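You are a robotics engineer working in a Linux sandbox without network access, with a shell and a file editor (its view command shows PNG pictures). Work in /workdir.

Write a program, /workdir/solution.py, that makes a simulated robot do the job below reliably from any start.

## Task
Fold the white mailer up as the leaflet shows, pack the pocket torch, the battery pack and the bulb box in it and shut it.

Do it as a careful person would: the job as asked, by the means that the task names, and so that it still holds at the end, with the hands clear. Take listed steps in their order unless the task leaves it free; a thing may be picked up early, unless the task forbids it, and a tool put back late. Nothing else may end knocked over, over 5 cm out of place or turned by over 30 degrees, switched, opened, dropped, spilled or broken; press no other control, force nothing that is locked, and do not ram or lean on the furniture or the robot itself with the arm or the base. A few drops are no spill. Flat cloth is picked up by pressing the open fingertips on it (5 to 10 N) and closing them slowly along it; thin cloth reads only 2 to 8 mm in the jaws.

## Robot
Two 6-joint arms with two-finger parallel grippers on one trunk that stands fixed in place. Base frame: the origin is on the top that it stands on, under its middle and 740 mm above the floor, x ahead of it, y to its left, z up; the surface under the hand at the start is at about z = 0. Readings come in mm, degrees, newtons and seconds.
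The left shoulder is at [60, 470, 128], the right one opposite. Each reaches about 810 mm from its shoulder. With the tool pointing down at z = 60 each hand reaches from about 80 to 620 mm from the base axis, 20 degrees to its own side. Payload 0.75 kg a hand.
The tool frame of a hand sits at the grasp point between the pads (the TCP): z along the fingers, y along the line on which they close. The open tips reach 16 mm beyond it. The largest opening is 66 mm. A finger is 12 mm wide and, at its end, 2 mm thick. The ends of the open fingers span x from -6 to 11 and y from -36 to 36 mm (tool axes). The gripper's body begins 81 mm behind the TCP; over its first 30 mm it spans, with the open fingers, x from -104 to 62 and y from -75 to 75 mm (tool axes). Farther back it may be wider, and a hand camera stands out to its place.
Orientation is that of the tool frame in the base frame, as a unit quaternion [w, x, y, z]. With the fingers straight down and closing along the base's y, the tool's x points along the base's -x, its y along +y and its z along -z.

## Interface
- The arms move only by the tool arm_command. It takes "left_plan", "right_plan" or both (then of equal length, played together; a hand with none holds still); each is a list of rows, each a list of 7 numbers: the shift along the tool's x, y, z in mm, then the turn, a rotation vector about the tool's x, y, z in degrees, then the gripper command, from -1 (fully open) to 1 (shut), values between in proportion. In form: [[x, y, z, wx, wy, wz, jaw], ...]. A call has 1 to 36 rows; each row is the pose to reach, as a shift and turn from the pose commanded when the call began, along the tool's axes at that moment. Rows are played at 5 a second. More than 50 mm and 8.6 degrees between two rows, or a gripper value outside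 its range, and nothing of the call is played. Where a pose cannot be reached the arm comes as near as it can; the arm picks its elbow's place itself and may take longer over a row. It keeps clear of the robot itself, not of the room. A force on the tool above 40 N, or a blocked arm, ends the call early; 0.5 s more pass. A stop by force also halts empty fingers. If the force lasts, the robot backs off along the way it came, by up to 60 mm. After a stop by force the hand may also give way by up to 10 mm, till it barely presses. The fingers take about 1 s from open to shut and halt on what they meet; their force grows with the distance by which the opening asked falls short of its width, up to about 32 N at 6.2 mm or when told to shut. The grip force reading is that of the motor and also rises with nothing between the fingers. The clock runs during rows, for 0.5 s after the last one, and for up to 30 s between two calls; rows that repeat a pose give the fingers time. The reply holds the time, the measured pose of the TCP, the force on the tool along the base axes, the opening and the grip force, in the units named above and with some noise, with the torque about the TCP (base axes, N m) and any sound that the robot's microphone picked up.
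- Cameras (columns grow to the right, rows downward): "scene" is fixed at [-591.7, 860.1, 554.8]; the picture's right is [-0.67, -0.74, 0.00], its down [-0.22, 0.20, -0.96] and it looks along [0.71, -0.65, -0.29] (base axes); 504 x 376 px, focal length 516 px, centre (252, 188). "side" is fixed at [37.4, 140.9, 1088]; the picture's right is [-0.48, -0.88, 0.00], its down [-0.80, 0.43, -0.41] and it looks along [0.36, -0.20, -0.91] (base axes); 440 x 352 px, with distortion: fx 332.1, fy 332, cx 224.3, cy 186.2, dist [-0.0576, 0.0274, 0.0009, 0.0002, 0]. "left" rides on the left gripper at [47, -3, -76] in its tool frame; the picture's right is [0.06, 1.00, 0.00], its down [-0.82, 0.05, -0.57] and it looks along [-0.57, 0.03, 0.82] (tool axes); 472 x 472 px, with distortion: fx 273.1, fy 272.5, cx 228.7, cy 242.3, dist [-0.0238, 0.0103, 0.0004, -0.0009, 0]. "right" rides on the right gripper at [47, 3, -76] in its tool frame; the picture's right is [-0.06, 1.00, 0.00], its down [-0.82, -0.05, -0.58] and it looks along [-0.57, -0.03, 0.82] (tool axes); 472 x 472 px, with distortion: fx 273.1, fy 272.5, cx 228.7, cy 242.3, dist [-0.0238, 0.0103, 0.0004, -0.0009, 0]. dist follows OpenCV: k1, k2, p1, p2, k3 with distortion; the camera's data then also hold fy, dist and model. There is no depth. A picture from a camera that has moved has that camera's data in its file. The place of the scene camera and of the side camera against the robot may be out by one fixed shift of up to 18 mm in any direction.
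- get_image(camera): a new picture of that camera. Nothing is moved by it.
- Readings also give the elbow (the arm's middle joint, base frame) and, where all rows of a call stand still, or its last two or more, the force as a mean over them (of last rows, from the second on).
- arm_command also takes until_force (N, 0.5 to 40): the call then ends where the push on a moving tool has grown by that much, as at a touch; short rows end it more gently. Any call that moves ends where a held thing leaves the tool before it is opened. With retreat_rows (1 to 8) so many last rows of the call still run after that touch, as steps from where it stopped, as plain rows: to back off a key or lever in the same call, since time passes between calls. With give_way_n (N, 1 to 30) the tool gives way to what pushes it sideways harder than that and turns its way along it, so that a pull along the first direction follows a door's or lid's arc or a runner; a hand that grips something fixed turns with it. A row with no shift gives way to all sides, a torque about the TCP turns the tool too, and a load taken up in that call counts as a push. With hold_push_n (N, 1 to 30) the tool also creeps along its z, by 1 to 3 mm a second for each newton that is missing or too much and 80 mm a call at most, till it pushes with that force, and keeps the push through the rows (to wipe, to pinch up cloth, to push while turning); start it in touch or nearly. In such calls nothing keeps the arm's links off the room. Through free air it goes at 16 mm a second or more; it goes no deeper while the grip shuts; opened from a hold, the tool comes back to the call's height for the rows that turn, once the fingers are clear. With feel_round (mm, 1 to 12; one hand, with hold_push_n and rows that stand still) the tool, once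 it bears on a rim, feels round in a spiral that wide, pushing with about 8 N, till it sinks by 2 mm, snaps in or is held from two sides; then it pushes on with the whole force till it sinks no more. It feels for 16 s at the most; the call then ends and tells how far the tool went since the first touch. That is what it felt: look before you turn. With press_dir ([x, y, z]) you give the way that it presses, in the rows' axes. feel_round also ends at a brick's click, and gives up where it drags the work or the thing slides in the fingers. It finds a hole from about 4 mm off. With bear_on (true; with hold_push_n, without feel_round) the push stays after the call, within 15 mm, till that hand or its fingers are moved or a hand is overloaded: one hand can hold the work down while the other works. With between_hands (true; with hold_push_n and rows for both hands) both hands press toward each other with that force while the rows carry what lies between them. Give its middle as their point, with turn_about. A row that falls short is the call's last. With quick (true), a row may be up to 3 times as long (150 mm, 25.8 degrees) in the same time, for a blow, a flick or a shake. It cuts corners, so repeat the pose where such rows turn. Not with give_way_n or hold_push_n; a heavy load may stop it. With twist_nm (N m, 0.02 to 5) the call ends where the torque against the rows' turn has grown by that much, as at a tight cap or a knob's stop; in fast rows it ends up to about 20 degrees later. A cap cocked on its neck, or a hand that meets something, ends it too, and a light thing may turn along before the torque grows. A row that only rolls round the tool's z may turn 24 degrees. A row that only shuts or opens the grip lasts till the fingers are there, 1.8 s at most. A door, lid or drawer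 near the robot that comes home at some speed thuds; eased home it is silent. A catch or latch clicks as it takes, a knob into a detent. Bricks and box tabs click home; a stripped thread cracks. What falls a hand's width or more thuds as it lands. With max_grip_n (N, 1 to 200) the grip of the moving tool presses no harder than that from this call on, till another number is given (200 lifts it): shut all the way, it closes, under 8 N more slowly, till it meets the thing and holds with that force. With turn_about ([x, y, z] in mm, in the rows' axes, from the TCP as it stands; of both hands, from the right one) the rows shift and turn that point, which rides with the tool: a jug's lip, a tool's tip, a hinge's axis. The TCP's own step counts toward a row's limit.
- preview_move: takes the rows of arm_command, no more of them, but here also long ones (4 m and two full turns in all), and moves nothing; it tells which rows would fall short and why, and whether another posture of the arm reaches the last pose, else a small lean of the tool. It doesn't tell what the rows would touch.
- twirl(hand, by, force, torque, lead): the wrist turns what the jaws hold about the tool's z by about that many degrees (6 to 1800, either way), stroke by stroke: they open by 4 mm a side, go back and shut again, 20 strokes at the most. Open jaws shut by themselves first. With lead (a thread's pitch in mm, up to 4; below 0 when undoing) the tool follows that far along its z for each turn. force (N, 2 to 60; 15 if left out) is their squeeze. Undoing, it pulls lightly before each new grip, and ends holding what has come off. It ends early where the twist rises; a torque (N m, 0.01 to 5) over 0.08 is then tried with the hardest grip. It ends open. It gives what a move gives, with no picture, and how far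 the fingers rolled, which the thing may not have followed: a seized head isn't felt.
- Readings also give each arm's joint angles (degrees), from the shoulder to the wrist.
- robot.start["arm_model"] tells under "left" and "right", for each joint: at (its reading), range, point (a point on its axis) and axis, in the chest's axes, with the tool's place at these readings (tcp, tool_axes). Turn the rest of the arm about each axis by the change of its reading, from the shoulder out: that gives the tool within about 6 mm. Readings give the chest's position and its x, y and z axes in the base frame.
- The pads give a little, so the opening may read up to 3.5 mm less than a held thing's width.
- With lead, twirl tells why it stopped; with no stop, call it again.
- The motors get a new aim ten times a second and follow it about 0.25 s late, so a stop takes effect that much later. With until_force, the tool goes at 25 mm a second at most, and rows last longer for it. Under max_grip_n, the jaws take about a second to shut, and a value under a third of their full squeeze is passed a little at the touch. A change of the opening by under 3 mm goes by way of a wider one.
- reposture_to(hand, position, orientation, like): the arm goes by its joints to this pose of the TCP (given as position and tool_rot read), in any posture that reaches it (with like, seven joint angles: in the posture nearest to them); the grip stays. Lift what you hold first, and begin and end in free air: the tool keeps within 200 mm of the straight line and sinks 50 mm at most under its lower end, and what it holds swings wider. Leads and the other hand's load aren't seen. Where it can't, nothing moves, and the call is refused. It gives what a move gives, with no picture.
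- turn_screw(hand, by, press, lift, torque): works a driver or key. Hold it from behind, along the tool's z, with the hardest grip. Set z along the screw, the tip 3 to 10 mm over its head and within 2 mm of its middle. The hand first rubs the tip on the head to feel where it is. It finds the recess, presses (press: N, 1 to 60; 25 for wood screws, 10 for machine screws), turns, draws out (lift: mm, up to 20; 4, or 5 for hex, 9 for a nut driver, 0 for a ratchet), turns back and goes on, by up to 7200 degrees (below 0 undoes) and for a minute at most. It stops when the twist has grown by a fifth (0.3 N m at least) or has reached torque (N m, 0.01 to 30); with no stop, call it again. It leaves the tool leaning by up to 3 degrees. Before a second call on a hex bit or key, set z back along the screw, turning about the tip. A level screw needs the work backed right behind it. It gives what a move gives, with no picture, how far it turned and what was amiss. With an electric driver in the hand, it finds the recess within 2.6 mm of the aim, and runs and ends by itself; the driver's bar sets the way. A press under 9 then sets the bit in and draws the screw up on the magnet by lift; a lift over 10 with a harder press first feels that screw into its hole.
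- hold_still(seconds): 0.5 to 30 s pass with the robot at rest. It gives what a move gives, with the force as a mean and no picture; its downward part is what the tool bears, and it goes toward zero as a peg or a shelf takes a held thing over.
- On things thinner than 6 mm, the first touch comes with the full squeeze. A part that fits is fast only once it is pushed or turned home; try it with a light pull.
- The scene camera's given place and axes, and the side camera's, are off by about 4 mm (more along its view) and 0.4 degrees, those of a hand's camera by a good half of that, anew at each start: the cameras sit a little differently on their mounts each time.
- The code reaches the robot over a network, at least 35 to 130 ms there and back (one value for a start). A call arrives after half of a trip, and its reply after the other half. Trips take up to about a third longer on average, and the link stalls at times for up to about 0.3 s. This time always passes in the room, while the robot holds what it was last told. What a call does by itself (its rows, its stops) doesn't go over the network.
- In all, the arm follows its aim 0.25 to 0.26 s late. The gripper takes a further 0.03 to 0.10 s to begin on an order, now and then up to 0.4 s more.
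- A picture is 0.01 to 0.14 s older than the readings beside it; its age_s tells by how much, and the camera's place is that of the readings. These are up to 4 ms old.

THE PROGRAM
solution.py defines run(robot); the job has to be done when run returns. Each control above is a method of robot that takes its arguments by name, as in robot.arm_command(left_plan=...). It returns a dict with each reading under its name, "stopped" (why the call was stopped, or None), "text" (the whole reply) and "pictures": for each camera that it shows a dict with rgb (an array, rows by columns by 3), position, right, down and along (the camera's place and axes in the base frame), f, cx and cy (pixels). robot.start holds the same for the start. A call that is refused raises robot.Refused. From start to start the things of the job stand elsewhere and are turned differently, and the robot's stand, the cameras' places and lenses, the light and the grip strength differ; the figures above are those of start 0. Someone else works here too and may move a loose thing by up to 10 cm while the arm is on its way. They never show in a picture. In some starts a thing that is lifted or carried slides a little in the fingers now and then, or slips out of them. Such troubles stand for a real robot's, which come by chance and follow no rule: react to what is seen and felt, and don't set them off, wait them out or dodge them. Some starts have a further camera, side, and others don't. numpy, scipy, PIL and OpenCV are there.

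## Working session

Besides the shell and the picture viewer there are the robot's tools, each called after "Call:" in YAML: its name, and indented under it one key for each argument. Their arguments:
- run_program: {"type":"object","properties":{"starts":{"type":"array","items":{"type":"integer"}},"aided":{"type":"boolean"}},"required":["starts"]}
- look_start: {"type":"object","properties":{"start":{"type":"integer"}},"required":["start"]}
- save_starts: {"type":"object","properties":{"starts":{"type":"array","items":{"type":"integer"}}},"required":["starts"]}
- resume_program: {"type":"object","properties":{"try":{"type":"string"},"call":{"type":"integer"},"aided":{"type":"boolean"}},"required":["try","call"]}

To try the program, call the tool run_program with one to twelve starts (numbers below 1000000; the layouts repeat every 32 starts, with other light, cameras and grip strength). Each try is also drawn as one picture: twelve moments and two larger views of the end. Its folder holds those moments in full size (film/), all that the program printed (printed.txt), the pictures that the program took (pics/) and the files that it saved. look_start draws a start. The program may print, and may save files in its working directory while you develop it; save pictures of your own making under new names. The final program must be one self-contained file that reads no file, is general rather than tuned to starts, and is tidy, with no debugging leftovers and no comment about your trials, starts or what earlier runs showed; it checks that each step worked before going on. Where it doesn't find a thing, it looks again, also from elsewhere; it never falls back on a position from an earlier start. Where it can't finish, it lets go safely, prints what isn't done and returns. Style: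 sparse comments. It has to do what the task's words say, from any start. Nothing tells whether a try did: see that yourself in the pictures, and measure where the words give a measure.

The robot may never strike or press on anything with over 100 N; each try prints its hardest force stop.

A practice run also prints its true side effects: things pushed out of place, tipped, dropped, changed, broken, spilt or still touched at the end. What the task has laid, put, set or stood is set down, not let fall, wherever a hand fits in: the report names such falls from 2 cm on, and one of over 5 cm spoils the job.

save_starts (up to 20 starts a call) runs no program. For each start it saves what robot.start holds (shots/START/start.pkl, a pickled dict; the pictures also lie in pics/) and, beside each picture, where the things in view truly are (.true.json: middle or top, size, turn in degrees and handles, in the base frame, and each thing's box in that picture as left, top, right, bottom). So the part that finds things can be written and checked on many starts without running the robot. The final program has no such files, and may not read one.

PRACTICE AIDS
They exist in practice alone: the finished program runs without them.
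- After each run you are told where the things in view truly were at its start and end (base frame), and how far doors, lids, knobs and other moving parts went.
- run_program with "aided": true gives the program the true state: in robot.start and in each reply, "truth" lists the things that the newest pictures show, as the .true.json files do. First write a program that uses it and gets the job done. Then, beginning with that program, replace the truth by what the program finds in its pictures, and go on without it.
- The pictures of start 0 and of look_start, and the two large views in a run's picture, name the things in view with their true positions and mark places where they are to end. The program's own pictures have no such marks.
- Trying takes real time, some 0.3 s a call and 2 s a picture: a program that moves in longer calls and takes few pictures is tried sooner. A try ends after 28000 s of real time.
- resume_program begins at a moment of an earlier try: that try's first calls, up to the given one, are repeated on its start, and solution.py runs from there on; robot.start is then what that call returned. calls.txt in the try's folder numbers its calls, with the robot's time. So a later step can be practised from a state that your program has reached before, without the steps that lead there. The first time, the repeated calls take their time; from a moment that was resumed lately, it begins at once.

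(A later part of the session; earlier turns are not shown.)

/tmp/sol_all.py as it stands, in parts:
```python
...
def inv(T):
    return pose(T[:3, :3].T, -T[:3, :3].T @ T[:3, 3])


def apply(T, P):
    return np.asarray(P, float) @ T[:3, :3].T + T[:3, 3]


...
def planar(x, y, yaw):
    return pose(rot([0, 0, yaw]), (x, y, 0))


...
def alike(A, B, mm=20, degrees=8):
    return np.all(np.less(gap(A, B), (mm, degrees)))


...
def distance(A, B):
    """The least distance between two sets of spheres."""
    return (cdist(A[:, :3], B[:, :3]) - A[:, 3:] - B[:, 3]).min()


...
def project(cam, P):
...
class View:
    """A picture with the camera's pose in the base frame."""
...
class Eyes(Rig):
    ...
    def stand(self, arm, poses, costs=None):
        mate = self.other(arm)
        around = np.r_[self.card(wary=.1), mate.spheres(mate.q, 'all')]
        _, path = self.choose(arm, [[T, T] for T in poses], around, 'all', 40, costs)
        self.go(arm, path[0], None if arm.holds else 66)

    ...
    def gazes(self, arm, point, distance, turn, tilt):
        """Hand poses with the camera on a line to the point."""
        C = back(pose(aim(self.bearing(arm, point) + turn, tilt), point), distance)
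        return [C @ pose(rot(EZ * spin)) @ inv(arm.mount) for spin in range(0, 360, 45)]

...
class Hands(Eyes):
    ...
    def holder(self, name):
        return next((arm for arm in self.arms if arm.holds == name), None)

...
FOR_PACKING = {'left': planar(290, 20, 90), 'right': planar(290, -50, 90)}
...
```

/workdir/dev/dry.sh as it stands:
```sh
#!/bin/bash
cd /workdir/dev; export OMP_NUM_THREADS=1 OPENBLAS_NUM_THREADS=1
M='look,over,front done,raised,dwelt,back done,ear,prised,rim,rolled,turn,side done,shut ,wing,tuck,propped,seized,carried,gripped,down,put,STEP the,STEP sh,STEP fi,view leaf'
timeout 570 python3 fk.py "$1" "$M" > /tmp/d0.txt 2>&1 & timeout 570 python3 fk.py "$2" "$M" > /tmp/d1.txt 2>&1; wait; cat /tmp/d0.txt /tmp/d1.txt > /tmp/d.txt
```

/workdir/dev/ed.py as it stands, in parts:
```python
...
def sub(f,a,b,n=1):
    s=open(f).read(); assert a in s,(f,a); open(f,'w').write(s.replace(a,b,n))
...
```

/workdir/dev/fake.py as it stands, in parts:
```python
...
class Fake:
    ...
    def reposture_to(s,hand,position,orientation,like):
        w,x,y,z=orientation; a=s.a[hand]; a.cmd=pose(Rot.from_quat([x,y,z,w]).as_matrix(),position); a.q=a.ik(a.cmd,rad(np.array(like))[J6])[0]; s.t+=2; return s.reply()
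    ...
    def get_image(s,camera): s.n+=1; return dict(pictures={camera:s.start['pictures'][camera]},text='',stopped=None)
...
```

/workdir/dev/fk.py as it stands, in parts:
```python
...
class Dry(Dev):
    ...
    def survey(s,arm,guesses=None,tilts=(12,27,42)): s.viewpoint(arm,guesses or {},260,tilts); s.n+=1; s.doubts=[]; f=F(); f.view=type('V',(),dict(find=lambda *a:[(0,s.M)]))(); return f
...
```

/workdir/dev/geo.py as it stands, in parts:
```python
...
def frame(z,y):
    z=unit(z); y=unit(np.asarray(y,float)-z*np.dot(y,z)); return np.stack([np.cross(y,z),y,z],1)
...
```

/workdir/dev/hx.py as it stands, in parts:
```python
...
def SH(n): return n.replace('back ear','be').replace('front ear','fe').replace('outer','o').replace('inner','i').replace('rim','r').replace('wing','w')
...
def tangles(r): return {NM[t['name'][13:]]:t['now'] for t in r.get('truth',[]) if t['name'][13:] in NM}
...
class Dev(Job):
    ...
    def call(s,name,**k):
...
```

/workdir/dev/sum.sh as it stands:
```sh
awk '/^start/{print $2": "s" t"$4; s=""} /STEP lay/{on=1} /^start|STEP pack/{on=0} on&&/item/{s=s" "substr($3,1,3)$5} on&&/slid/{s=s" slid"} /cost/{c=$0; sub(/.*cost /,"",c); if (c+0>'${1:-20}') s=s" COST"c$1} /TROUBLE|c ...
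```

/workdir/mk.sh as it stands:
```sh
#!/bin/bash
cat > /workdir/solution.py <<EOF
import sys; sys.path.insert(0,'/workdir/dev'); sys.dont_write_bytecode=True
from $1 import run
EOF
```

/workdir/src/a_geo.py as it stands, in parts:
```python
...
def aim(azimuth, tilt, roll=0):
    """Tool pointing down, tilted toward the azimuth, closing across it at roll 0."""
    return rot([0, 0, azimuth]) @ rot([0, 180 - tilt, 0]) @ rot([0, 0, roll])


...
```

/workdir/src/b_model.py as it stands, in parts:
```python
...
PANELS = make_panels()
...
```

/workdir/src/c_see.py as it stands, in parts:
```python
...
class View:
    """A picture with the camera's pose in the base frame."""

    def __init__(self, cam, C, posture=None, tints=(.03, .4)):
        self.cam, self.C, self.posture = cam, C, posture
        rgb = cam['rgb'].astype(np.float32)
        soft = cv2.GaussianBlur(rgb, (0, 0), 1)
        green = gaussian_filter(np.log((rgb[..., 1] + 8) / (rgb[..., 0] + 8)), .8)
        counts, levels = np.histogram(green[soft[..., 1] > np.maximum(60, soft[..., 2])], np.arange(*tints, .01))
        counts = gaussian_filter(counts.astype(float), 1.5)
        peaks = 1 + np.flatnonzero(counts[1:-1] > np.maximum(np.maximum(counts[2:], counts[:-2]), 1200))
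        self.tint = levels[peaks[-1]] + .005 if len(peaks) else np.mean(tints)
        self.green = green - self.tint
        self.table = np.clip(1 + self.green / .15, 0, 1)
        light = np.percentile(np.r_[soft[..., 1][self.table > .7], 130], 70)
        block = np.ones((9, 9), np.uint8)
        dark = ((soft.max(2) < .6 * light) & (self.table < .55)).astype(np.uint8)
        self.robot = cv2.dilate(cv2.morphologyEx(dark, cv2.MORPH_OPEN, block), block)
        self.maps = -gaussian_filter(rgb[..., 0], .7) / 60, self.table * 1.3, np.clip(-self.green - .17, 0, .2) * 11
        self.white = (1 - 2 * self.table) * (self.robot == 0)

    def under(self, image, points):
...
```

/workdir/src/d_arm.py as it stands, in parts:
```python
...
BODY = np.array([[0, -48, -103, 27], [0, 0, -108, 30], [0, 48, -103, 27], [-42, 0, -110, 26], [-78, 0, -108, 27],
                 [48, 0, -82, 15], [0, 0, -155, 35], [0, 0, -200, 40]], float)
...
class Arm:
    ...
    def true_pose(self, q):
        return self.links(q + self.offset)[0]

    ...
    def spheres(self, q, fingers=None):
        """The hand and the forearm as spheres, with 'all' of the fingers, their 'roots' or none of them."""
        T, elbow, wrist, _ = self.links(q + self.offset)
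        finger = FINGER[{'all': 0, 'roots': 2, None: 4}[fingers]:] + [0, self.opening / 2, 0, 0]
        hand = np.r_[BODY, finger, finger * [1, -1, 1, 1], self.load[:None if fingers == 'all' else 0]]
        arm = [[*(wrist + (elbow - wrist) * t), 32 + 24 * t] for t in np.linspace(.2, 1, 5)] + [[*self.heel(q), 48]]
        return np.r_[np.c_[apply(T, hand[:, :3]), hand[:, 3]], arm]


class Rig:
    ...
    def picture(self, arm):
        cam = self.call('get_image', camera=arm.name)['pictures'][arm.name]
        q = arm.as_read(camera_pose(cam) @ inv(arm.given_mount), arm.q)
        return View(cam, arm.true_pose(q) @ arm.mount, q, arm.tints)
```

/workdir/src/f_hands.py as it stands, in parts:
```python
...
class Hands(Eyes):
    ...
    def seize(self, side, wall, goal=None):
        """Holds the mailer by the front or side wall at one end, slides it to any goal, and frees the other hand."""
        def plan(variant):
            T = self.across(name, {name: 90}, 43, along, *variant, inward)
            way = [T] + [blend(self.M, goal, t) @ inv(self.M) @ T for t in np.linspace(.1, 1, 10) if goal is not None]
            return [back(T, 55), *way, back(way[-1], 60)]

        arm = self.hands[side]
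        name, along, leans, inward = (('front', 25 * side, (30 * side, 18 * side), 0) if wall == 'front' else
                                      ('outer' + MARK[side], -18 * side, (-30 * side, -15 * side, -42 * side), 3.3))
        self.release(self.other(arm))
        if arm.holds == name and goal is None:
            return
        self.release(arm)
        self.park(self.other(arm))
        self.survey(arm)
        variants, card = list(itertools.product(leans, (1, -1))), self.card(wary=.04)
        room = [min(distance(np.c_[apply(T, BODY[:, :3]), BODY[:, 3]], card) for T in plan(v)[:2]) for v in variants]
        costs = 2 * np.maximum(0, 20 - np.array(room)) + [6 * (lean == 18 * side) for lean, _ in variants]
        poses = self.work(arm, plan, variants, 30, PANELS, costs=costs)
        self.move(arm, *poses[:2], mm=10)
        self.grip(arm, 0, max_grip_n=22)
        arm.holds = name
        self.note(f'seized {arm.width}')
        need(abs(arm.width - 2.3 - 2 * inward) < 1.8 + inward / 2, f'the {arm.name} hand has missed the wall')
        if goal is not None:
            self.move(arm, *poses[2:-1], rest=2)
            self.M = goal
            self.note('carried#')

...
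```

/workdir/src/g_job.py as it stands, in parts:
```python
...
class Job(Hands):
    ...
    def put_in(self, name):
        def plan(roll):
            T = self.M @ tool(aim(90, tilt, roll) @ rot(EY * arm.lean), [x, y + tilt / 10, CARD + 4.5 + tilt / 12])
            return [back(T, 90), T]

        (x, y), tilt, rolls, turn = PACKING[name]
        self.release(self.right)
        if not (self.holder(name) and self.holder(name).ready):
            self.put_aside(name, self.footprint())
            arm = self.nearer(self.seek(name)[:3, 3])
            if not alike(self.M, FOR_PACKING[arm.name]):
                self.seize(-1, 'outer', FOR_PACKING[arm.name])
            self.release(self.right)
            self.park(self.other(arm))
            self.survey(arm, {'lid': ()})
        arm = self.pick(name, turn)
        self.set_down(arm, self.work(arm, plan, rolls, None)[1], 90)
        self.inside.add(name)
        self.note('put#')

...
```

View /workdir/pics/a.png

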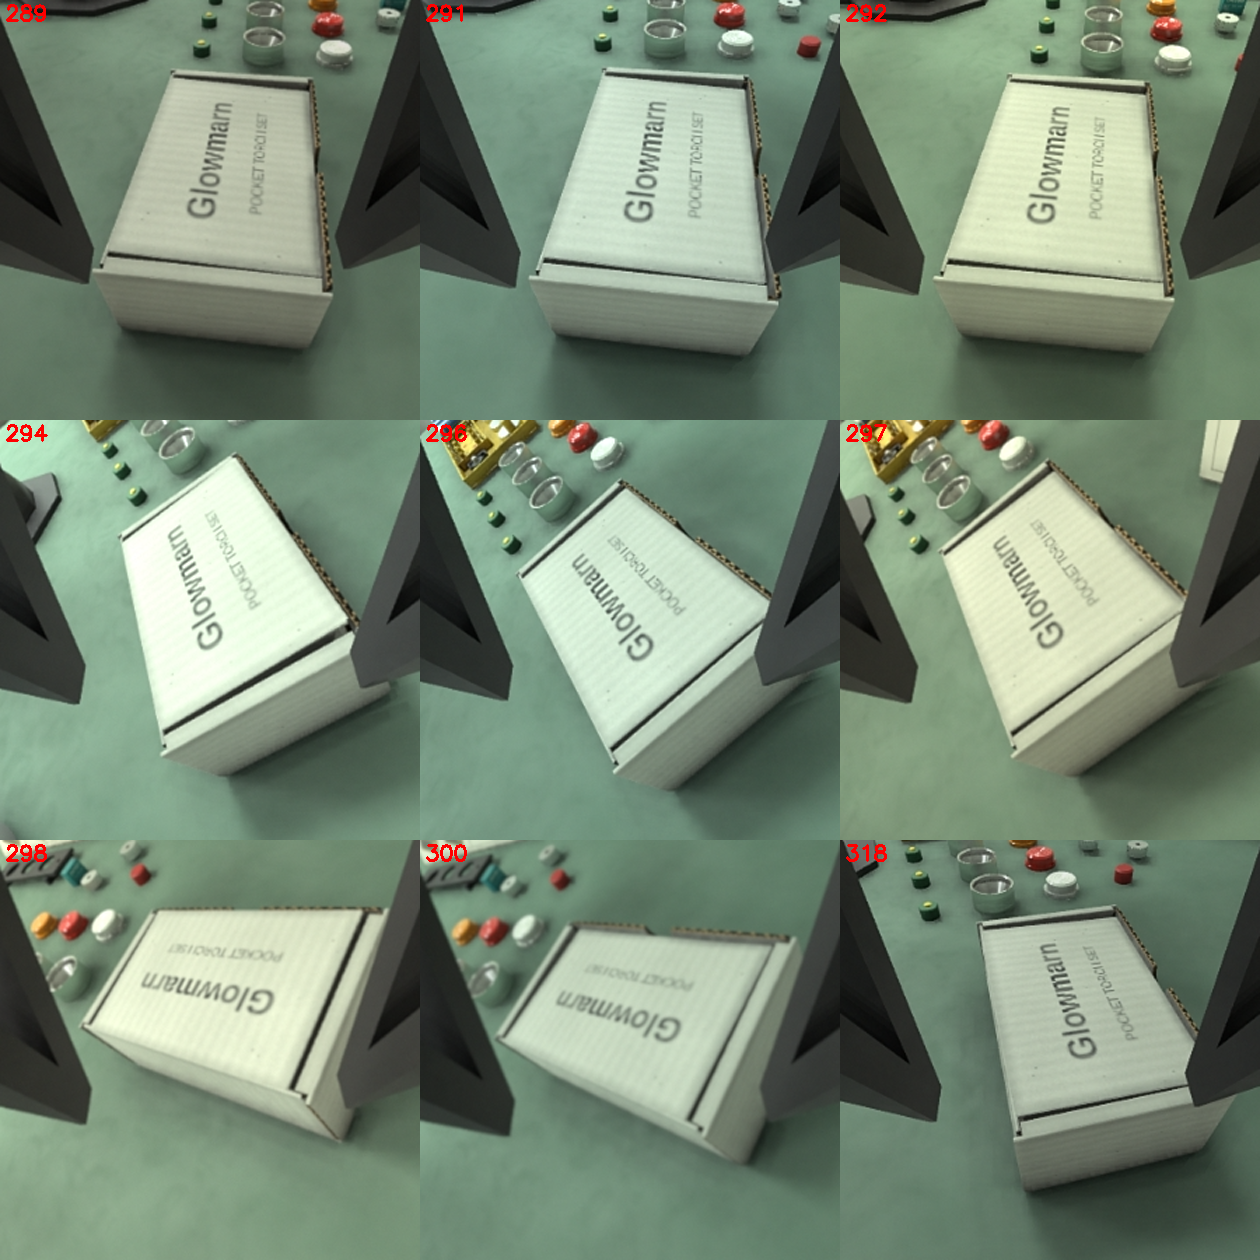

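```bash
cd /workdir; python3 -c "
import cv2,numpy as np,glob
ims=[]
for s in [294,298,296,300]:
    f=sorted(glob.glob(f'runs/067_start{s}/film/*.png'))[-1]
    im=cv2.imread(f); print(im.shape)
    im=cv2.resize(im[170:330,170:370],None,fx=3.2,fy=3.2,interpolation=cv2.INTER_CUBIC); cv2.putText(im,str(s),(5,20),0,.7,(0,0,255),2); ims.append(im)
cv2.imwrite('pics/a.png',np.vstack([np.hstack(ims[i:i+2]) for i in (0,2)]))"
```

```text
(400, 640, 3)
(400, 640, 3)
(400, 640, 3)
(400, 640, 3)
```

View /workdir/pics/a.png

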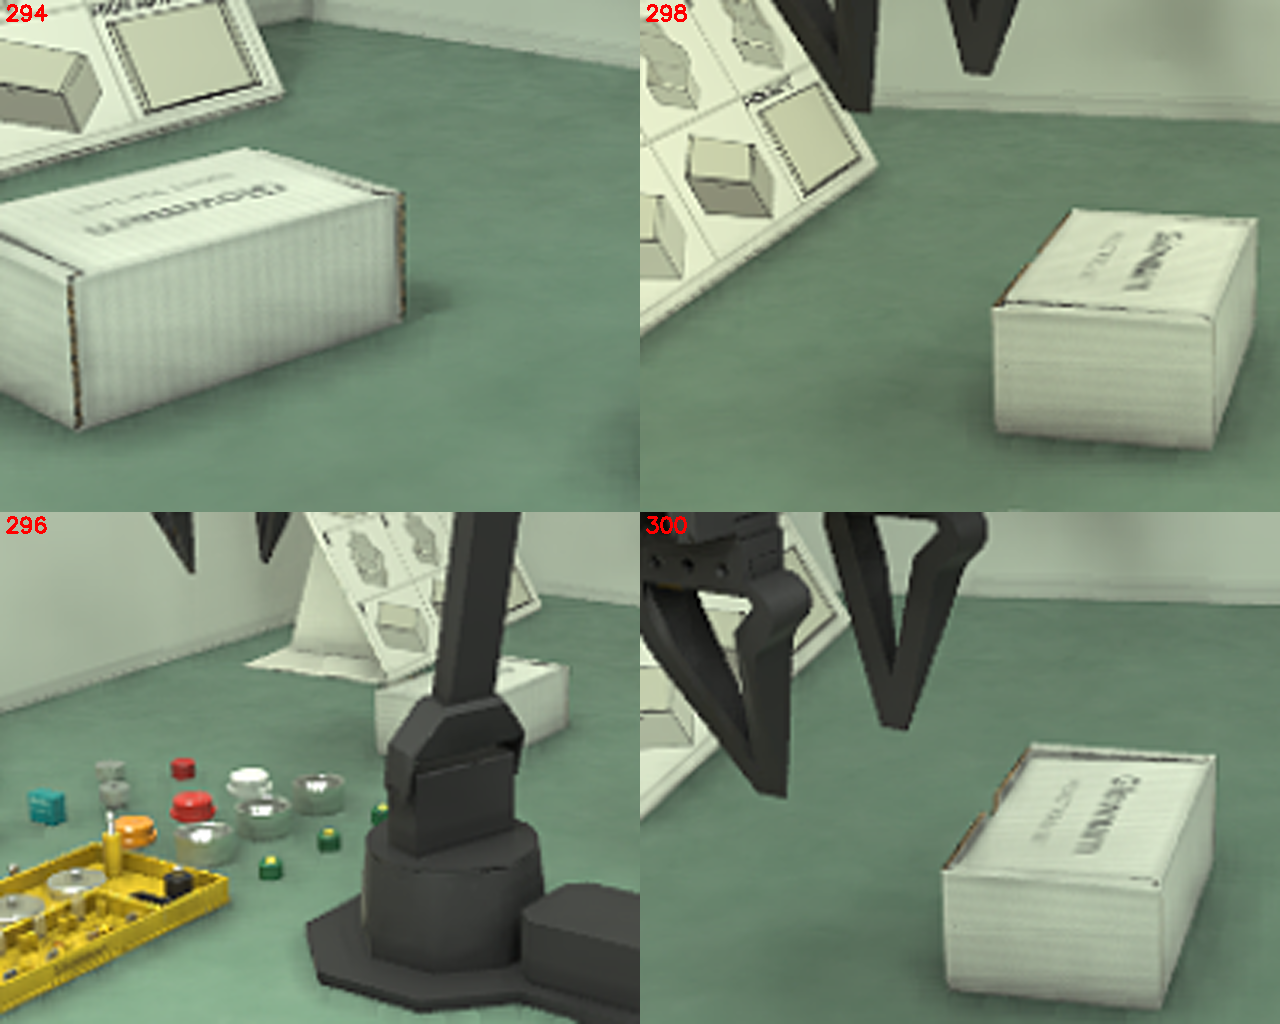

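```bash
cd /workdir; tail -n 2 runs/067_start294/calls.txt runs/067_start298/calls.txt; cat > dev/peek.py <<'EOF'
def run(robot):
    seen={}
    for c in ('scene','right','left','side'):
        try: r=robot.get_image(camera=c)
        except Exception as e: continue
        for t in r.get('truth',[]):
            if 'mailer' in t['name']: seen[t['name']]=t.get('now')
    print(seen)
EOF
./mk.sh peek
```

```text
==> runs/067_start294/calls.txt <==
684 1126.4 s arm_command
685 1128.1 s reposture_to

==> runs/067_start298/calls.txt <==
669 1140.4 s arm_command
670 1141.8 s reposture_to
```

Call:
resume_program:
  try: "067_start294"
  call: 685
  aided: true

```text
start 294: the program ran to its end; ended at 1128 s after 4 calls; force stops 0; side effects: none; picture: runs/068_start294/film.png
truly, at the start (base frame, mm): white mailer middle [283.0, -142.0, 2.0], turned -79.0 degrees; pocket torch middle [173.0, 201.0, 9.0], turned -17.0 degrees; white mailer inside top [287.0, -141.0, 3.0], turned -79.0 degrees; battery pack middle [424.0, -415.0, 8.0], turned 139.0 degrees; bulb box middle [294.0, -469.0, 8.0], turned 157.0 degrees; white mailer left outer wall middle [261.0, -24.0, 2.0], turned to -0.0 degrees (shut 90.0, open 0.0); white mailer left wall top middle [254.0, 10.0, 2.0], turned to 0.0 degrees (shut 90.0, open 0.0); white mailer left back ear middle [344.0, -20.0, 2.0], turned to 0.0 degrees (shut 90.0, open 0.0); white mailer left inner wall middle [248.0, 44.0, 2.0], turned to 0.0 degrees (shut 90.0, open 0.0); white mailer left front ear middle [182.0, -51.0, 2.0], turned to -0.0 degrees (shut 90.0, open 0.0); white mailer back wall middle [366.0, -126.0, 2.0], turned to -0.0 degrees (shut 90.0, open 0.0); white mailer left lid wing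 middle [428.0, -13.0, 2.0], turned to 0.0 degrees (shut 90.0, open 0.0); white mailer front wall middle [201.0, -158.0, 2.0], turned to 0.0 degrees (shut 90.0, open 0.0); white mailer lid middle [447.0, -111.0, 2.0], turned to -0.0 degrees (shut 90.0, open 0.0); white mailer right back ear middle [385.0, -233.0, 2.0], turned to 0.0 degrees (shut 90.0, open 0.0); white mailer right outer wall middle [306.0, -260.0, 2.0], turned to -0.0 degrees (shut 90.0, open 0.0)
truly, at the end (base frame, mm): white mailer middle [281.0, 47.0, 2.0], turned 82.0 degrees; reflector cup middle [328.0, 360.0, 12.0], turned -90.0 degrees; reflector cup middle [328.0, 435.0, 12.0], turned -90.0 degrees; lens disc middle [408.0, 360.0, 9.0], turned -90.0 degrees; lens disc middle [408.0, 435.0, 9.0], turned -90.0 degrees; lamp module middle [258.0, 360.0, 8.0], turned -90.0 degrees; reflector cup middle [328.0, 285.0, 12.0], turned -90.0 degrees; lamp module middle [258.0, 435.0, 8.0], turned -90.0 degrees; lens disc middle [408.0, 285.0, 9.0], turned -90.0 degrees; lamp module middle [258.0, 285.0, 8.0], turned -90.0 degrees; alloy thumb nut middle [483.0, 380.0, 9.0], turned 90.0 degrees; driver block middle [503.0, 440.0, 13.0], turned -90.0 degrees; switch cap middle [488.0, 285.0, 8.0], turned -90.0 degrees; alloy thumb nut middle [533.0, 335.0, 9.0], turned 90.0 degrees; white mailer right wall top middle [293.0, 131.0, 65.0], turned to 82.1 degrees (shut 90.0, open 0.0); white mailer right outer wall middle [293.0, 135.0, 33.0], turned to 89.6 degrees (shut 90.0, open 0.0)
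truly, parts that move: white mailer left outer wall turns from 90 (shut) to 0 (open) degrees: -0 at the start, -0.1 to 90.4 on the way, 89.6 at the end; white mailer left wall top turns from 90 (shut) to 0 (open) degrees: 0 at the start, -0.4 to 92.7 on the way, 84.1 at the end; white mailer left back ear turns from 90 (shut) to 0 (open) degrees: 0 at the start, -19 to 149.2 on the way, 89.5 at the end; white mailer left inner wall turns from 90 (shut) to 0 (open) degrees: 0 at the start, 0 to 103.8 on the way, 95.2 at the end; white mailer left front ear turns from 90 (shut) to 0 (open) degrees: -0 at the start, -27.9 to 157.7 on the way, 89.5 at the end; white mailer back wall turns from 90 (shut) to 0 (open) degrees: -0 at the start, -0.1 to 144.6 on the way, 91.2 at the end; white mailer left lid wing turns from 90 (shut) to 0 (open) degrees: 0 at the start, 0 to 164.1 on the way, 95.1 at the end; white mailer front wall turns from 90 (shut) to 0 (open) degrees: 0 at the start, 0 to 146.8 on the way, 88.6 at the end
{'white mailer': None, 'white mailer inside': None, 'white mailer right wall top': 82.1, 'white mailer right outer wall': 89.6}
```

Call:
resume_program:
  try: "067_start298"
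  call: 670
  aided: true

```text
start 298: the program ran to its end; ended at 1142 s after 4 calls; force stops 0; side effects: none; picture: runs/069_start298/film.png
truly, at the start (base frame, mm): white mailer middle [280.0, -187.0, 2.0], turned -37.0 degrees; pocket torch middle [350.0, 129.0, 9.0], turned 81.0 degrees; white mailer inside top [283.0, -184.0, 3.0], turned -37.0 degrees; battery pack middle [420.0, -399.0, 8.0], turned 4.0 degrees; bulb box middle [429.0, -521.0, 8.0], turned -23.0 degrees; lens disc middle [408.0, 435.0, 9.0], turned -90.0 degrees; reflector cup middle [328.0, 435.0, 12.0], turned -90.0 degrees; driver block middle [503.0, 440.0, 13.0], turned -90.0 degrees; lens disc middle [408.0, 360.0, 9.0], turned -90.0 degrees; alloy thumb nut middle [483.0, 380.0, 9.0], turned 90.0 degrees; reflector cup middle [328.0, 360.0, 12.0], turned -90.0 degrees; white mailer right front ear middle [318.0, -318.0, 2.0], turned to -0.0 degrees (shut 90.0, open 0.0); lamp module middle [258.0, 435.0, 8.0], turned -90.0 degrees; lamp module middle [258.0, 360.0, 8.0], turned -90.0 degrees; white mailer right inner wall middle [432.0, -300.0, 2.0], turned to 0.0 degrees (shut 90.0, open 0.0); white mailer right wall top middle [404.0, -279.0, 2.0], turned to 0.0 degrees (shut 90.0, open 0.0)
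truly, at the end (base frame, mm): white mailer middle [318.0, 43.0, 2.0], turned 89.0 degrees; reflector cup middle [328.0, 360.0, 12.0], turned -90.0 degrees; reflector cup middle [328.0, 435.0, 12.0], turned -90.0 degrees; lens disc middle [408.0, 360.0, 9.0], turned -90.0 degrees; lamp module middle [258.0, 360.0, 8.0], turned -90.0 degrees; lens disc middle [408.0, 435.0, 9.0], turned -90.0 degrees; reflector cup middle [328.0, 285.0, 12.0], turned -90.0 degrees; lamp module middle [258.0, 435.0, 8.0], turned -90.0 degrees; lens disc middle [408.0, 285.0, 9.0], turned -90.0 degrees; lamp module middle [258.0, 285.0, 8.0], turned -90.0 degrees; alloy thumb nut middle [483.0, 380.0, 9.0], turned 90.0 degrees; driver block middle [503.0, 440.0, 13.0], turned -90.0 degrees; switch cap middle [488.0, 285.0, 8.0], turned -90.0 degrees; alloy thumb nut middle [533.0, 335.0, 9.0], turned 90.0 degrees; white mailer right wall top middle [320.0, 128.0, 65.0], turned to 84.5 degrees (shut 90.0, open 0.0); white mailer right outer wall middle [320.0, 132.0, 33.0], turned to 89.6 degrees (shut 90.0, open 0.0)
truly, parts that move: white mailer right front ear turns from 90 (shut) to 0 (open) degrees: -0 at the start, -27.8 to 150.2 on the way, 89.4 at the end; white mailer right inner wall turns from 90 (shut) to 0 (open) degrees: 0 at the start, 0 to 103.6 on the way, 94.8 at the end; white mailer right wall top turns from 90 (shut) to 0 (open) degrees: 0 at the start, -0.8 to 97.8 on the way, 84.5 at the end; white mailer front wall turns from 90 (shut) to 0 (open) degrees: 0 at the start, 0 to 146.4 on the way, 87.8 at the end; white mailer left front ear turns from 90 (shut) to 0 (open) degrees: -0 at the start, -27.8 to 155.2 on the way, 89.4 at the end; white mailer left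 outer wall turns from 90 (shut) to 0 (open) degrees: -0 at the start, -0.1 to 90.4 on the way, 89.6 at the end; white mailer back wall turns from 90 (shut) to 0 (open) degrees: -0 at the start, -0.1 to 145.6 on the way, 91.2 at the end; white mailer right outer wall turns from 90 (shut) to 0 (open) degrees: -0 at the start, -0.1 to 90.4 on the way, 89.6 at the end
{'white mailer': None, 'white mailer inside': None, 'white mailer right wall top': 84.5, 'white mailer right outer wall': 89.6}
```

```bash
cd /workdir; cat > dev/peek.py <<'EOF'
from hx import *
def run(robot):
    j=Dev(robot); j.M=planar(300,45,90); j.angles={n:90 for n in PANELS if n!='floor'}
    for turn,tilt,d in ((0,12,260),(-60,42,200),(60,42,200),(-90,55,200)):
        try: j.stand(j.right,j.gazes(j.right,np.array([300,45,40]),d,turn,tilt))
        except Trouble as e: print(e); continue
        j.call('get_image',camera='right')
    print({SH(k):v for k,v in j.ta.items()})
EOF
cat src/b_model.py | head -70
```

```text
# ---------------------------------------------------------------- the mailer
# Its frame: origin under the middle of the floor, y toward the lid; '+' and '-' are the ends along x.

CARD = 3.0


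def mirrored(points):
    return [(-x, y) for x, y in points[::-1]]


def arc(x, y, r, a0, a1, n):
    return [(x + r * cos(a), y + r * sin(a)) for a in np.linspace(a0, a1, n)]


def make_panels():
    """name: (parent, a point of the crease, the way out across it, outline)"""
    corner = [(72, 217.2), *arc(50, 252, 22, 0, 90, 5)]
    panels = {
        'floor': (None, (0, 0), (1, 0), [(-88.3, -52.5), (88.3, -52.5), (88.3, 52.5), (-88.3, 52.5)]),
        'front': ('floor', (0, -52.5), (0, -1),
                  [(-85, -115), *arc(0, -115, 11, 180, 0, 7), (85, -115), (85, -52.5), (-85, -52.5)]),
        'back': ('floor', (0, 52.5), (0, 1), [(-85, 52.5), (85, 52.5), (85, 115.5), (-85, 115.5)]),
        'lid': ('back', (0, 115.5), (0, 1), [(-77, 115.5), (77, 115.5), (77, 217.2), (-77, 217.2)]),
        'tuck': ('lid', (0, 217.2), (0, 1), corner + mirrored(corner))}
    ear = [(85, 56.3), (130, 56.3), (133, 59.5), (133, 97.3), (109, 111), (85, 113.2)]
    wing = [(77, 118.4), (86, 119.5), (97, 124.4), (109, 133.8), (120, 145.8), (130.8, 161), (130.8, 191), (77, 210.5)]
    ends = {
        'back ear': ('back', (85, 52.5), ear),
        'front ear': ('front', (85, -52.5), [(x, -y) for x, y in ear[::-1]]),
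        'wing': ('lid', (77, 115.5), wing),
        'outer': ('floor', (88.3, 0), [(88.3, -53.2), (151.2, -53.2), (151.2, 53.2), (88.3, 53.2)]),
        'rim': ('outer', (151.2, 0), [(151.2, -49), (158.3, -49), (158.3, 49), (151.2, 49)]),
        'inner': ('rim', (158.3, 0), [(158.3, -49), (219, -46.3), (219, 46.3), (158.3, 49)])}
    for s, mark in ((1, '+'), (-1, '-')):
        for name, (parent, (x, y), outline) in ends.items():
            parent += mark if parent in ends else ''
            panels[name + mark] = (parent, (s * x, y), (s, 0), outline if s > 0 else mirrored(outline))
    return {name: (parent, pose(axes(EZ, np.cross(EZ, [*way, 0])), (*point, CARD / 2)), np.array(outline, float))
            for name, (parent, point, way, outline) in panels.items()}


PANELS = make_panels()
SLOTS = [np.array([(-2.3, -11.5), (-2.3, 11.5), (2.3, 11.5), (2.3, -11.5)]) + (x, y)
         for x in (-81.7, 81.7) for y in (-27.6, 27.6)]
MARK = {1: '+', -1: '-'}


def panel_poses(angles):
    poses = {}
    for name, (parent, H, _) in PANELS.items():
        poses[name] = poses[parent] @ about(H[:3, 3], -angles.get(name, 0) * H[:3, 1]) if parent else np.eye(4)
    return poses


def crease(name, angles):
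    """Frame on a crease: x runs on from the parent panel, y along the crease, z out of the parent's inner face."""
    parent, H, _ = PANELS[name]
    return panel_poses(angles)[parent] @ H


def inside(outline, xy):
    a, b = outline, np.roll(outline, -1, 0)
    x, y = xy[:, :1], xy[:, 1:2]
    with np.errstate(all='ignore'):
        cross = a[:, 0] + (y - a[:, 1]) * (b[:, 0] - a[:, 0]) / (b[:, 1] - a[:, 1])
        return (((a[:, 1] > y) != (b[:, 1] > y)) & (x < cross)).sum(1) % 2 == 1


def panel_edges():
    """Points along the panels' edges: panel number, place, outward normal and whether the edge is cut."""
```

Call:
resume_program:
  try: "067_start294"
  call: 685
  aided: true

```text
start 294: the program crashed; ended at 1128 s after 0 calls; force stops 0; side effects: none; picture: runs/070_start294/film.png
truly, at the start (base frame, mm): white mailer middle [283.0, -142.0, 2.0], turned -79.0 degrees; pocket torch middle [173.0, 201.0, 9.0], turned -17.0 degrees; white mailer inside top [287.0, -141.0, 3.0], turned -79.0 degrees; battery pack middle [424.0, -415.0, 8.0], turned 139.0 degrees; bulb box middle [294.0, -469.0, 8.0], turned 157.0 degrees; white mailer left outer wall middle [261.0, -24.0, 2.0], turned to -0.0 degrees (shut 90.0, open 0.0); white mailer left wall top middle [254.0, 10.0, 2.0], turned to 0.0 degrees (shut 90.0, open 0.0); white mailer left back ear middle [344.0, -20.0, 2.0], turned to 0.0 degrees (shut 90.0, open 0.0); white mailer left inner wall middle [248.0, 44.0, 2.0], turned to 0.0 degrees (shut 90.0, open 0.0); white mailer left front ear middle [182.0, -51.0, 2.0], turned to -0.0 degrees (shut 90.0, open 0.0); white mailer back wall middle [366.0, -126.0, 2.0], turned to -0.0 degrees (shut 90.0, open 0.0);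 white mailer left lid wing middle [428.0, -13.0, 2.0], turned to 0.0 degrees (shut 90.0, open 0.0); white mailer front wall middle [201.0, -158.0, 2.0], turned to 0.0 degrees (shut 90.0, open 0.0); white mailer lid middle [447.0, -111.0, 2.0], turned to -0.0 degrees (shut 90.0, open 0.0); white mailer right back ear middle [385.0, -233.0, 2.0], turned to 0.0 degrees (shut 90.0, open 0.0); white mailer right outer wall middle [306.0, -260.0, 2.0], turned to -0.0 degrees (shut 90.0, open 0.0)
truly, at the end (base frame, mm): white mailer middle [281.0, 47.0, 2.0], turned 82.0 degrees; reflector cup middle [328.0, 360.0, 12.0], turned -90.0 degrees; reflector cup middle [328.0, 435.0, 12.0], turned -90.0 degrees; lens disc middle [408.0, 360.0, 9.0], turned -90.0 degrees; lens disc middle [408.0, 435.0, 9.0], turned -90.0 degrees; lamp module middle [258.0, 360.0, 8.0], turned -90.0 degrees; reflector cup middle [328.0, 285.0, 12.0], turned -90.0 degrees; lamp module middle [258.0, 435.0, 8.0], turned -90.0 degrees; lens disc middle [408.0, 285.0, 9.0], turned -90.0 degrees; lamp module middle [258.0, 285.0, 8.0], turned -90.0 degrees; alloy thumb nut middle [483.0, 380.0, 9.0], turned 90.0 degrees; driver block middle [503.0, 440.0, 13.0], turned -90.0 degrees; switch cap middle [488.0, 285.0, 8.0], turned -90.0 degrees; alloy thumb nut middle [533.0, 335.0, 9.0], turned 90.0 degrees; white mailer right wall top middle [293.0, 131.0, 65.0], turned to 82.1 degrees (shut 90.0, open 0.0); white mailer right outer wall middle [293.0, 135.0, 33.0], turned to 89.6 degrees (shut 90.0, open 0.0)
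truly, parts that move: white mailer left outer wall turns from 90 (shut) to 0 (open) degrees: -0 at the start, -0 to -0 on the way, -0 at the end; white mailer left wall top turns from 90 (shut) to 0 (open) degrees: 0 at the start, 0 to 0 on the way, 0 at the end; white mailer left back ear turns from 90 (shut) to 0 (open) degrees: 0 at the start, 0 to 0 on the way, 0 at the end; white mailer left inner wall turns from 90 (shut) to 0 (open) degrees: 0 at the start, 0 to 0 on the way, 0 at the end; white mailer left front ear turns from 90 (shut) to 0 (open) degrees: -0 at the start, -0 to -0 on the way, -0 at the end; white mailer back wall turns from 90 (shut) to 0 (open) degrees: -0 at the start, -0 to -0 on the way, -0 at the end; white mailer left lid wing turns from 90 (shut) to 0 (open) degrees: 0 at the start, 0 to 0 on the way, 0 at the end; white mailer front wall turns from 90 (shut) to 0 (open) degrees: 0 at the start, 0 to 0 on the way, 0 at the end
Traceback (most recent call last):
  File "/workdir/dev/peek.py", line 3, in run
    j=Dev(robot); j.M=planar(300,45,90); j.angles={n:90 for n in PANELS if n!='floor'}
  File "/workdir/dev/hx.py", line 18, in __init__
    s.log=[]; s.n=0; s.ta={}; s.shown={}; s.last=None; s.tag=''; s.ti={}; s.clock=0; s.marks=True; super().__init__(robot)
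                                                                                                   ~~~~~~~~~~~~~~~~^^^^^^^
  File "/tmp/sol_all.py", line 1043, in __init__
    super().__init__(robot)
    ~~~~~~~~~~~~~~~~^^^^^^^
  File "/tmp/sol_all.py", line 834, in __init__
    super().__init__(robot)
    ~~~~~~~~~~~~~~~~^^^^^^^
  File "/tmp/sol_all.py", line 594, in __init__
    self.arms = self.left, self.right = [Arm(robot.start, name) for name in ('left', 'right')]
                                         ~~~^^^^^^^^^^^^^^^^^^^
  File "/tmp/sol_all.py", line 498, in __init__
    self.mount = self.given_mount = inv(read_pose(start, name)) @ camera_pose(start['pictures'][name])
                                                                              ~~~~~~~~~~~~~~~~~^^^^^^
KeyError: 'left'
```

```bash
cd /workdir; cat > dev/peek.py <<'EOF'
from hx import *
def run(robot):
    seen={}
    for p,az,tilt in (((250,20,230),60,10),((300,-20,160),90,25),((380,0,150),120,20),((240,0,150),45,0)):
        x,y,z,w=Rotation.from_matrix(aim(az,tilt)).as_quat().tolist()
        try: robot.reposture_to(hand='right',position=list(p),orientation=[w,x,y,z])
        except Exception as e: print(e); continue
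        seen.update(tangles(robot.get_image(camera='right')))
    print({SH(k):v for k,v in seen.items()})
EOF
sed -n 1,200p src/a_geo.py
```

```text
"""Folds the white mailer, packs the torch, the battery pack and the bulb box, and shuts it."""
import itertools
import re

import cv2
import numpy as np
from scipy.ndimage import gaussian_filter, map_coordinates
from scipy.optimize import least_squares
from scipy.spatial import KDTree
from scipy.spatial.distance import cdist
from scipy.spatial.transform import Rotation

rad, deg, norm = np.radians, np.degrees, np.linalg.norm
EX, EY, EZ = np.eye(3)


class Trouble(Exception):
    pass


def need(condition, trouble):
    if not condition:
        raise Trouble(trouble)


# ---------------------------------------------------------------- geometry

def sin(a):
    return np.sin(rad(a))


def cos(a):
    return np.cos(rad(a))


def wrap(a):
    return (a + 180) % 360 - 180


def unit(v):
    return np.asarray(v, float) / norm(v)


def rot(v):
    return cv2.Rodrigues(rad(np.asarray(v, float)))[0]


def rotvec(R):
    return deg(Rotation.from_matrix(R).as_rotvec())


def pose(R=None, p=(0, 0, 0)):
    T = np.eye(4)
    T[:3, 3] = p
    if R is not None:
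        T[:3, :3] = R
    return T


def inv(T):
    return pose(T[:3, :3].T, -T[:3, :3].T @ T[:3, 3])


def apply(T, P):
    return np.asarray(P, float) @ T[:3, :3].T + T[:3, 3]


def about(point, turn):
    R = rot(turn)
    return pose(R, point - R @ point)


def planar(x, y, yaw):
    return pose(rot([0, 0, yaw]), (x, y, 0))


def back(T, distance):
    return T @ pose(None, -EZ * distance)


def yaw_of(T):
    return deg(np.arctan2(T[1, 0], T[0, 0]))


def raised(T, dz):
    return pose(None, (0, 0, dz)) @ T


def blend(A, B, t):
    return pose(A[:3, :3] @ rot(t * rotvec(A[:3, :3].T @ B[:3, :3])), A[:3, 3] + t * (B[:3, 3] - A[:3, 3]))


def delta(A, B):
    return np.r_[B[:3, 3] - A[:3, 3], rotvec(B[:3, :3] @ A[:3, :3].T)]


def nudge(T, d):
    return pose(rot(d[3:]) @ T[:3, :3], T[:3, 3] + d[:3])


def gap(A, B):
    d = delta(A, B)
    return norm(d[:3]), norm(d[3:])


def alike(A, B, mm=20, degrees=8):
    return np.all(np.less(gap(A, B), (mm, degrees)))


def grid(xs, ys):
    return np.stack(np.meshgrid(xs, ys, [0.], indexing='ij'), -1)[:, :, 0]


def distance(A, B):
    """The least distance between two sets of spheres."""
    return (cdist(A[:, :3], B[:, :3]) - A[:, 3:] - B[:, 3]).min()


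def axes(z, y):
    z = unit(z)
    y = unit(y - z * np.dot(y, z))
    return np.stack([np.cross(y, z), y, z], 1)


def aim(azimuth, tilt, roll=0):
    """Tool pointing down, tilted toward the azimuth, closing across it at roll 0."""
    return rot([0, 0, azimuth]) @ rot([0, 180 - tilt, 0]) @ rot([0, 0, roll])


def tool(R, point, opening=0, finger=0, reach=16):
    """Tool pose that puts a fingertip (finger = +1 or -1), or the middle between them, at the point."""
    return pose(R, point - R @ [4, finger * opening / 2, reach])


def read_pose(reply, hand):
    w, x, y, z = reply[hand + '_tool_rot']
    return pose(Rotation.from_quat([x, y, z, w]).as_matrix(), reply[hand + '_position'])


def camera_pose(cam):
    U, _, V = np.linalg.svd(np.stack([cam['right'], cam['down'], cam['along']], 1))
    return pose(U @ V, cam['position'])


def project(cam, P):
    z = np.maximum(P[..., 2], 1e-3)
    x, y = P[..., 0] / z, P[..., 1] / z
    k = cam.get('dist', np.zeros(5))
    r2 = np.minimum(x * x + y * y, 3)
    g = 1 + k[0] * r2 + k[1] * r2 ** 2 + k[4] * r2 ** 3
    u = x * g + 2 * k[2] * x * y + k[3] * (r2 + 2 * x * x)
    v = y * g + k[2] * (r2 + 2 * y * y) + 2 * k[3] * x * y
    return np.stack([cam['f'] * u + cam['cx'], cam.get('fy', cam['f']) * v + cam['cy']], -1)


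def sample(image, uv, order=1, outside=None):
    mode = dict(mode='nearest') if outside is None else dict(mode='constant', cval=outside)
    return map_coordinates(image, [uv[..., 1], uv[..., 0]], order=order, **mode)
```

Call:
resume_program:
  try: "067_start294"
  call: 685
  aided: true

```text
start 294: the program ran to its end; ended at 1135 s after 8 calls; force stops 0; side effects: none; picture: runs/071_start294/film.png
truly, at the start (base frame, mm): white mailer middle [283.0, -142.0, 2.0], turned -79.0 degrees; pocket torch middle [173.0, 201.0, 9.0], turned -17.0 degrees; white mailer inside top [287.0, -141.0, 3.0], turned -79.0 degrees; battery pack middle [424.0, -415.0, 8.0], turned 139.0 degrees; bulb box middle [294.0, -469.0, 8.0], turned 157.0 degrees; white mailer left outer wall middle [261.0, -24.0, 2.0], turned to -0.0 degrees (shut 90.0, open 0.0); white mailer left wall top middle [254.0, 10.0, 2.0], turned to 0.0 degrees (shut 90.0, open 0.0); white mailer left back ear middle [344.0, -20.0, 2.0], turned to 0.0 degrees (shut 90.0, open 0.0); white mailer left inner wall middle [248.0, 44.0, 2.0], turned to 0.0 degrees (shut 90.0, open 0.0); white mailer left front ear middle [182.0, -51.0, 2.0], turned to -0.0 degrees (shut 90.0, open 0.0); white mailer back wall middle [366.0, -126.0, 2.0], turned to -0.0 degrees (shut 90.0, open 0.0); white mailer left lid wing middle [428.0, -13.0, 2.0], turned to 0.0 degrees (shut 90.0, open 0.0); white mailer front wall middle [201.0, -158.0, 2.0], turned to 0.0 degrees (shut 90.0, open 0.0); white mailer lid middle [447.0, -111.0, 2.0], turned to -0.0 degrees (shut 90.0, open 0.0); white mailer right back ear middle [385.0, -233.0, 2.0], turned to 0.0 degrees (shut 90.0, open 0.0); white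 mailer right outer wall middle [306.0, -260.0, 2.0], turned to -0.0 degrees (shut 90.0, open 0.0)
truly, at the end (base frame, mm): white mailer middle [281.0, 47.0, 2.0], turned 82.0 degrees; white mailer left wall top middle [269.0, -37.0, 65.0], turned to 84.1 degrees (shut 90.0, open 0.0); white mailer lid middle [281.0, 47.0, 66.0], turned to 86.6 degrees (shut 90.0, open 0.0); white mailer left lid wing middle [271.0, -27.0, 43.0], turned to 95.1 degrees (shut 90.0, open 0.0); white mailer left inner wall middle [270.0, -34.0, 34.0], turned to 95.2 degrees (shut 90.0, open 0.0); white mailer left outer wall middle [269.0, -41.0, 33.0], turned to 89.6 degrees (shut 90.0, open 0.0); white mailer back wall middle [229.0, 54.0, 33.0], turned to 91.2 degrees (shut 90.0, open 0.0); white mailer tuck flap middle [330.0, 40.0, 40.0], turned to 92.8 degrees (shut 90.0, open 0.0); white mailer front wall middle [334.0, 40.0, 33.0], turned to 88.6 degrees (shut 90.0, open 0.0); white mailer right wall top middle [293.0, 131.0, 65.0], turned to 82.1 degrees (shut 90.0, open 0.0); white mailer right lid wing middle [292.0, 121.0, 43.0], turned to 94.5 degrees (shut 90.0, open 0.0); white mailer right inner wall middle [292.0, 128.0, 35.0], turned to 97.1 degrees (shut 90.0, open 0.0); white mailer right outer wall middle [293.0, 135.0, 33.0], turned to 89.6 degrees (shut 90.0, open 0.0); reflector cup middle [328.0, 360.0, 12.0], turned -90.0 degrees; reflector cup middle [328.0, 435.0, 12.0], turned -90.0 degrees; lens disc middle [408.0, 360.0, 9.0], turned -90.0 degrees
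truly, parts that move: white mailer left outer wall turns from 90 (shut) to 0 (open) degrees: -0 at the start, -0 to 89.6 on the way, 89.6 at the end; white mailer left wall top turns from 90 (shut) to 0 (open) degrees: 0 at the start, 0 to 84.1 on the way, 84.1 at the end; white mailer left back ear turns from 90 (shut) to 0 (open) degrees: 0 at the start, 0 to 0 on the way, 0 at the end; white mailer left inner wall turns from 90 (shut) to 0 (open) degrees: 0 at the start, 0 to 95.2 on the way, 95.2 at the end; white mailer left front ear turns from 90 (shut) to 0 (open) degrees: -0 at the start, -0 to 89.5 on the way, 89.5 at the end; white mailer back wall turns from 90 (shut) to 0 (open) degrees: -0 at the start, -0 to 91.2 on the way, 91.2 at the end; white mailer left lid wing turns from 90 (shut) to 0 (open) degrees: 0 at the start, 0 to 95.1 on the way, 95.1 at the end; white mailer front wall turns from 90 (shut) to 0 (open) degrees: 0 at the start, 0 to 88.6 on the way, 88.6 at the end
{'lid': 86.6, 'r-': 84.1, 'w-': 95.1, 'i-': 95.2, 'back': 91.2, 'o-': 89.6, 'tuck': 92.8, 'r+': 82.1, 'front': 88.6, 'w+': 94.5, 'i+': 97.1, 'o+': 89.6, 'fe-': 89.5}
```

```bash
cd /workdir/dev; cat ed.py; python3 - <<'EOF'
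from ed import *
sub(C,'''    """A picture with the camera's pose in the base frame."""

    def __init__(self, cam, C, posture=None, tints=(.03, .4)):''','''    """A picture with the camera's pose in the base frame; held gives the spheres of a load in the camera's frame."""

    def __init__(self, cam, C, posture=None, tints=(.03, .4), held=()):''')
sub(C,'''block), block)
''','''block), block)
        for ball in held:
            cv2.circle(self.robot, project(cam, ball[:3]).astype(int), int(1.15 * cam['f'] * ball[3] / ball[2]), 1, -1)
''')
sub(D,'''        return View(cam, arm.true_pose(q) @ arm.mount, q, arm.tints)''','''        return View(cam, arm.true_pose(q) @ arm.mount, q, arm.tints, carry(inv(arm.mount), arm.load))''')
sub(A,'''def about(point''','''def carry(T, spheres):
    return np.c_[apply(T, spheres[:, :3]), spheres[:, 3]]


def about(point''')
sub(D,"np.r_[np.c_[apply(T, hand[:, :3]), hand[:, 3]], arm]","np.r_[carry(T, hand), arm]")
sub(H,"distance(np.c_[apply(T, BODY[:, :3]), BODY[:, 3]], card)","distance(carry(T, BODY), card)")
sub(J,'''        if not (self.holder(name) and self.holder(name).ready):
''','''        arm = self.holder(name)
        if arm:
            self.survey(arm, {'lid': ()})
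        if not (arm and arm.ready and alike(self.M, FOR_PACKING[arm.name], 45, 20)):
''')
EOF
./dry.sh '[5]' '[2]'; sh sum.sh; tail -3 /tmp/d0.txt; cd ..; ./mk.sh full
```

```text
S='/workdir/src/'; A,B,C,D,L,H,J=(S+f for f in ('a_geo.py','b_model.py','c_see.py','d_arm.py','e_look.py','f_hands.py','g_job.py'))
def sub(f,a,b,n=1):
    s=open(f).read(); assert a in s,(f,a); open(f,'w').write(s.replace(a,b,n))
def span(f,a,b,new):
    s=open(f).read(); i=s.index(a); k=s.index(b,i+1) if b else len(s); open(f,'w').write(s[:i]+new+s[k:])
5:  bul(198,-427) bul(270,-485) slid slid slid slid slid COST27:274 COST29:317 COST25:372 COST24:405 t946
2:  bat(231,-447) bat(270,-500) slid slid COST27:217 COST29:260 COST26:315 COST27:347 t872
592 above 0.0: r(0,-45,57) e(0,0,0) F(0,0,1)
The mailer is folded, packed and shut.
start 5 time 946 calls 606 cpu 19
```

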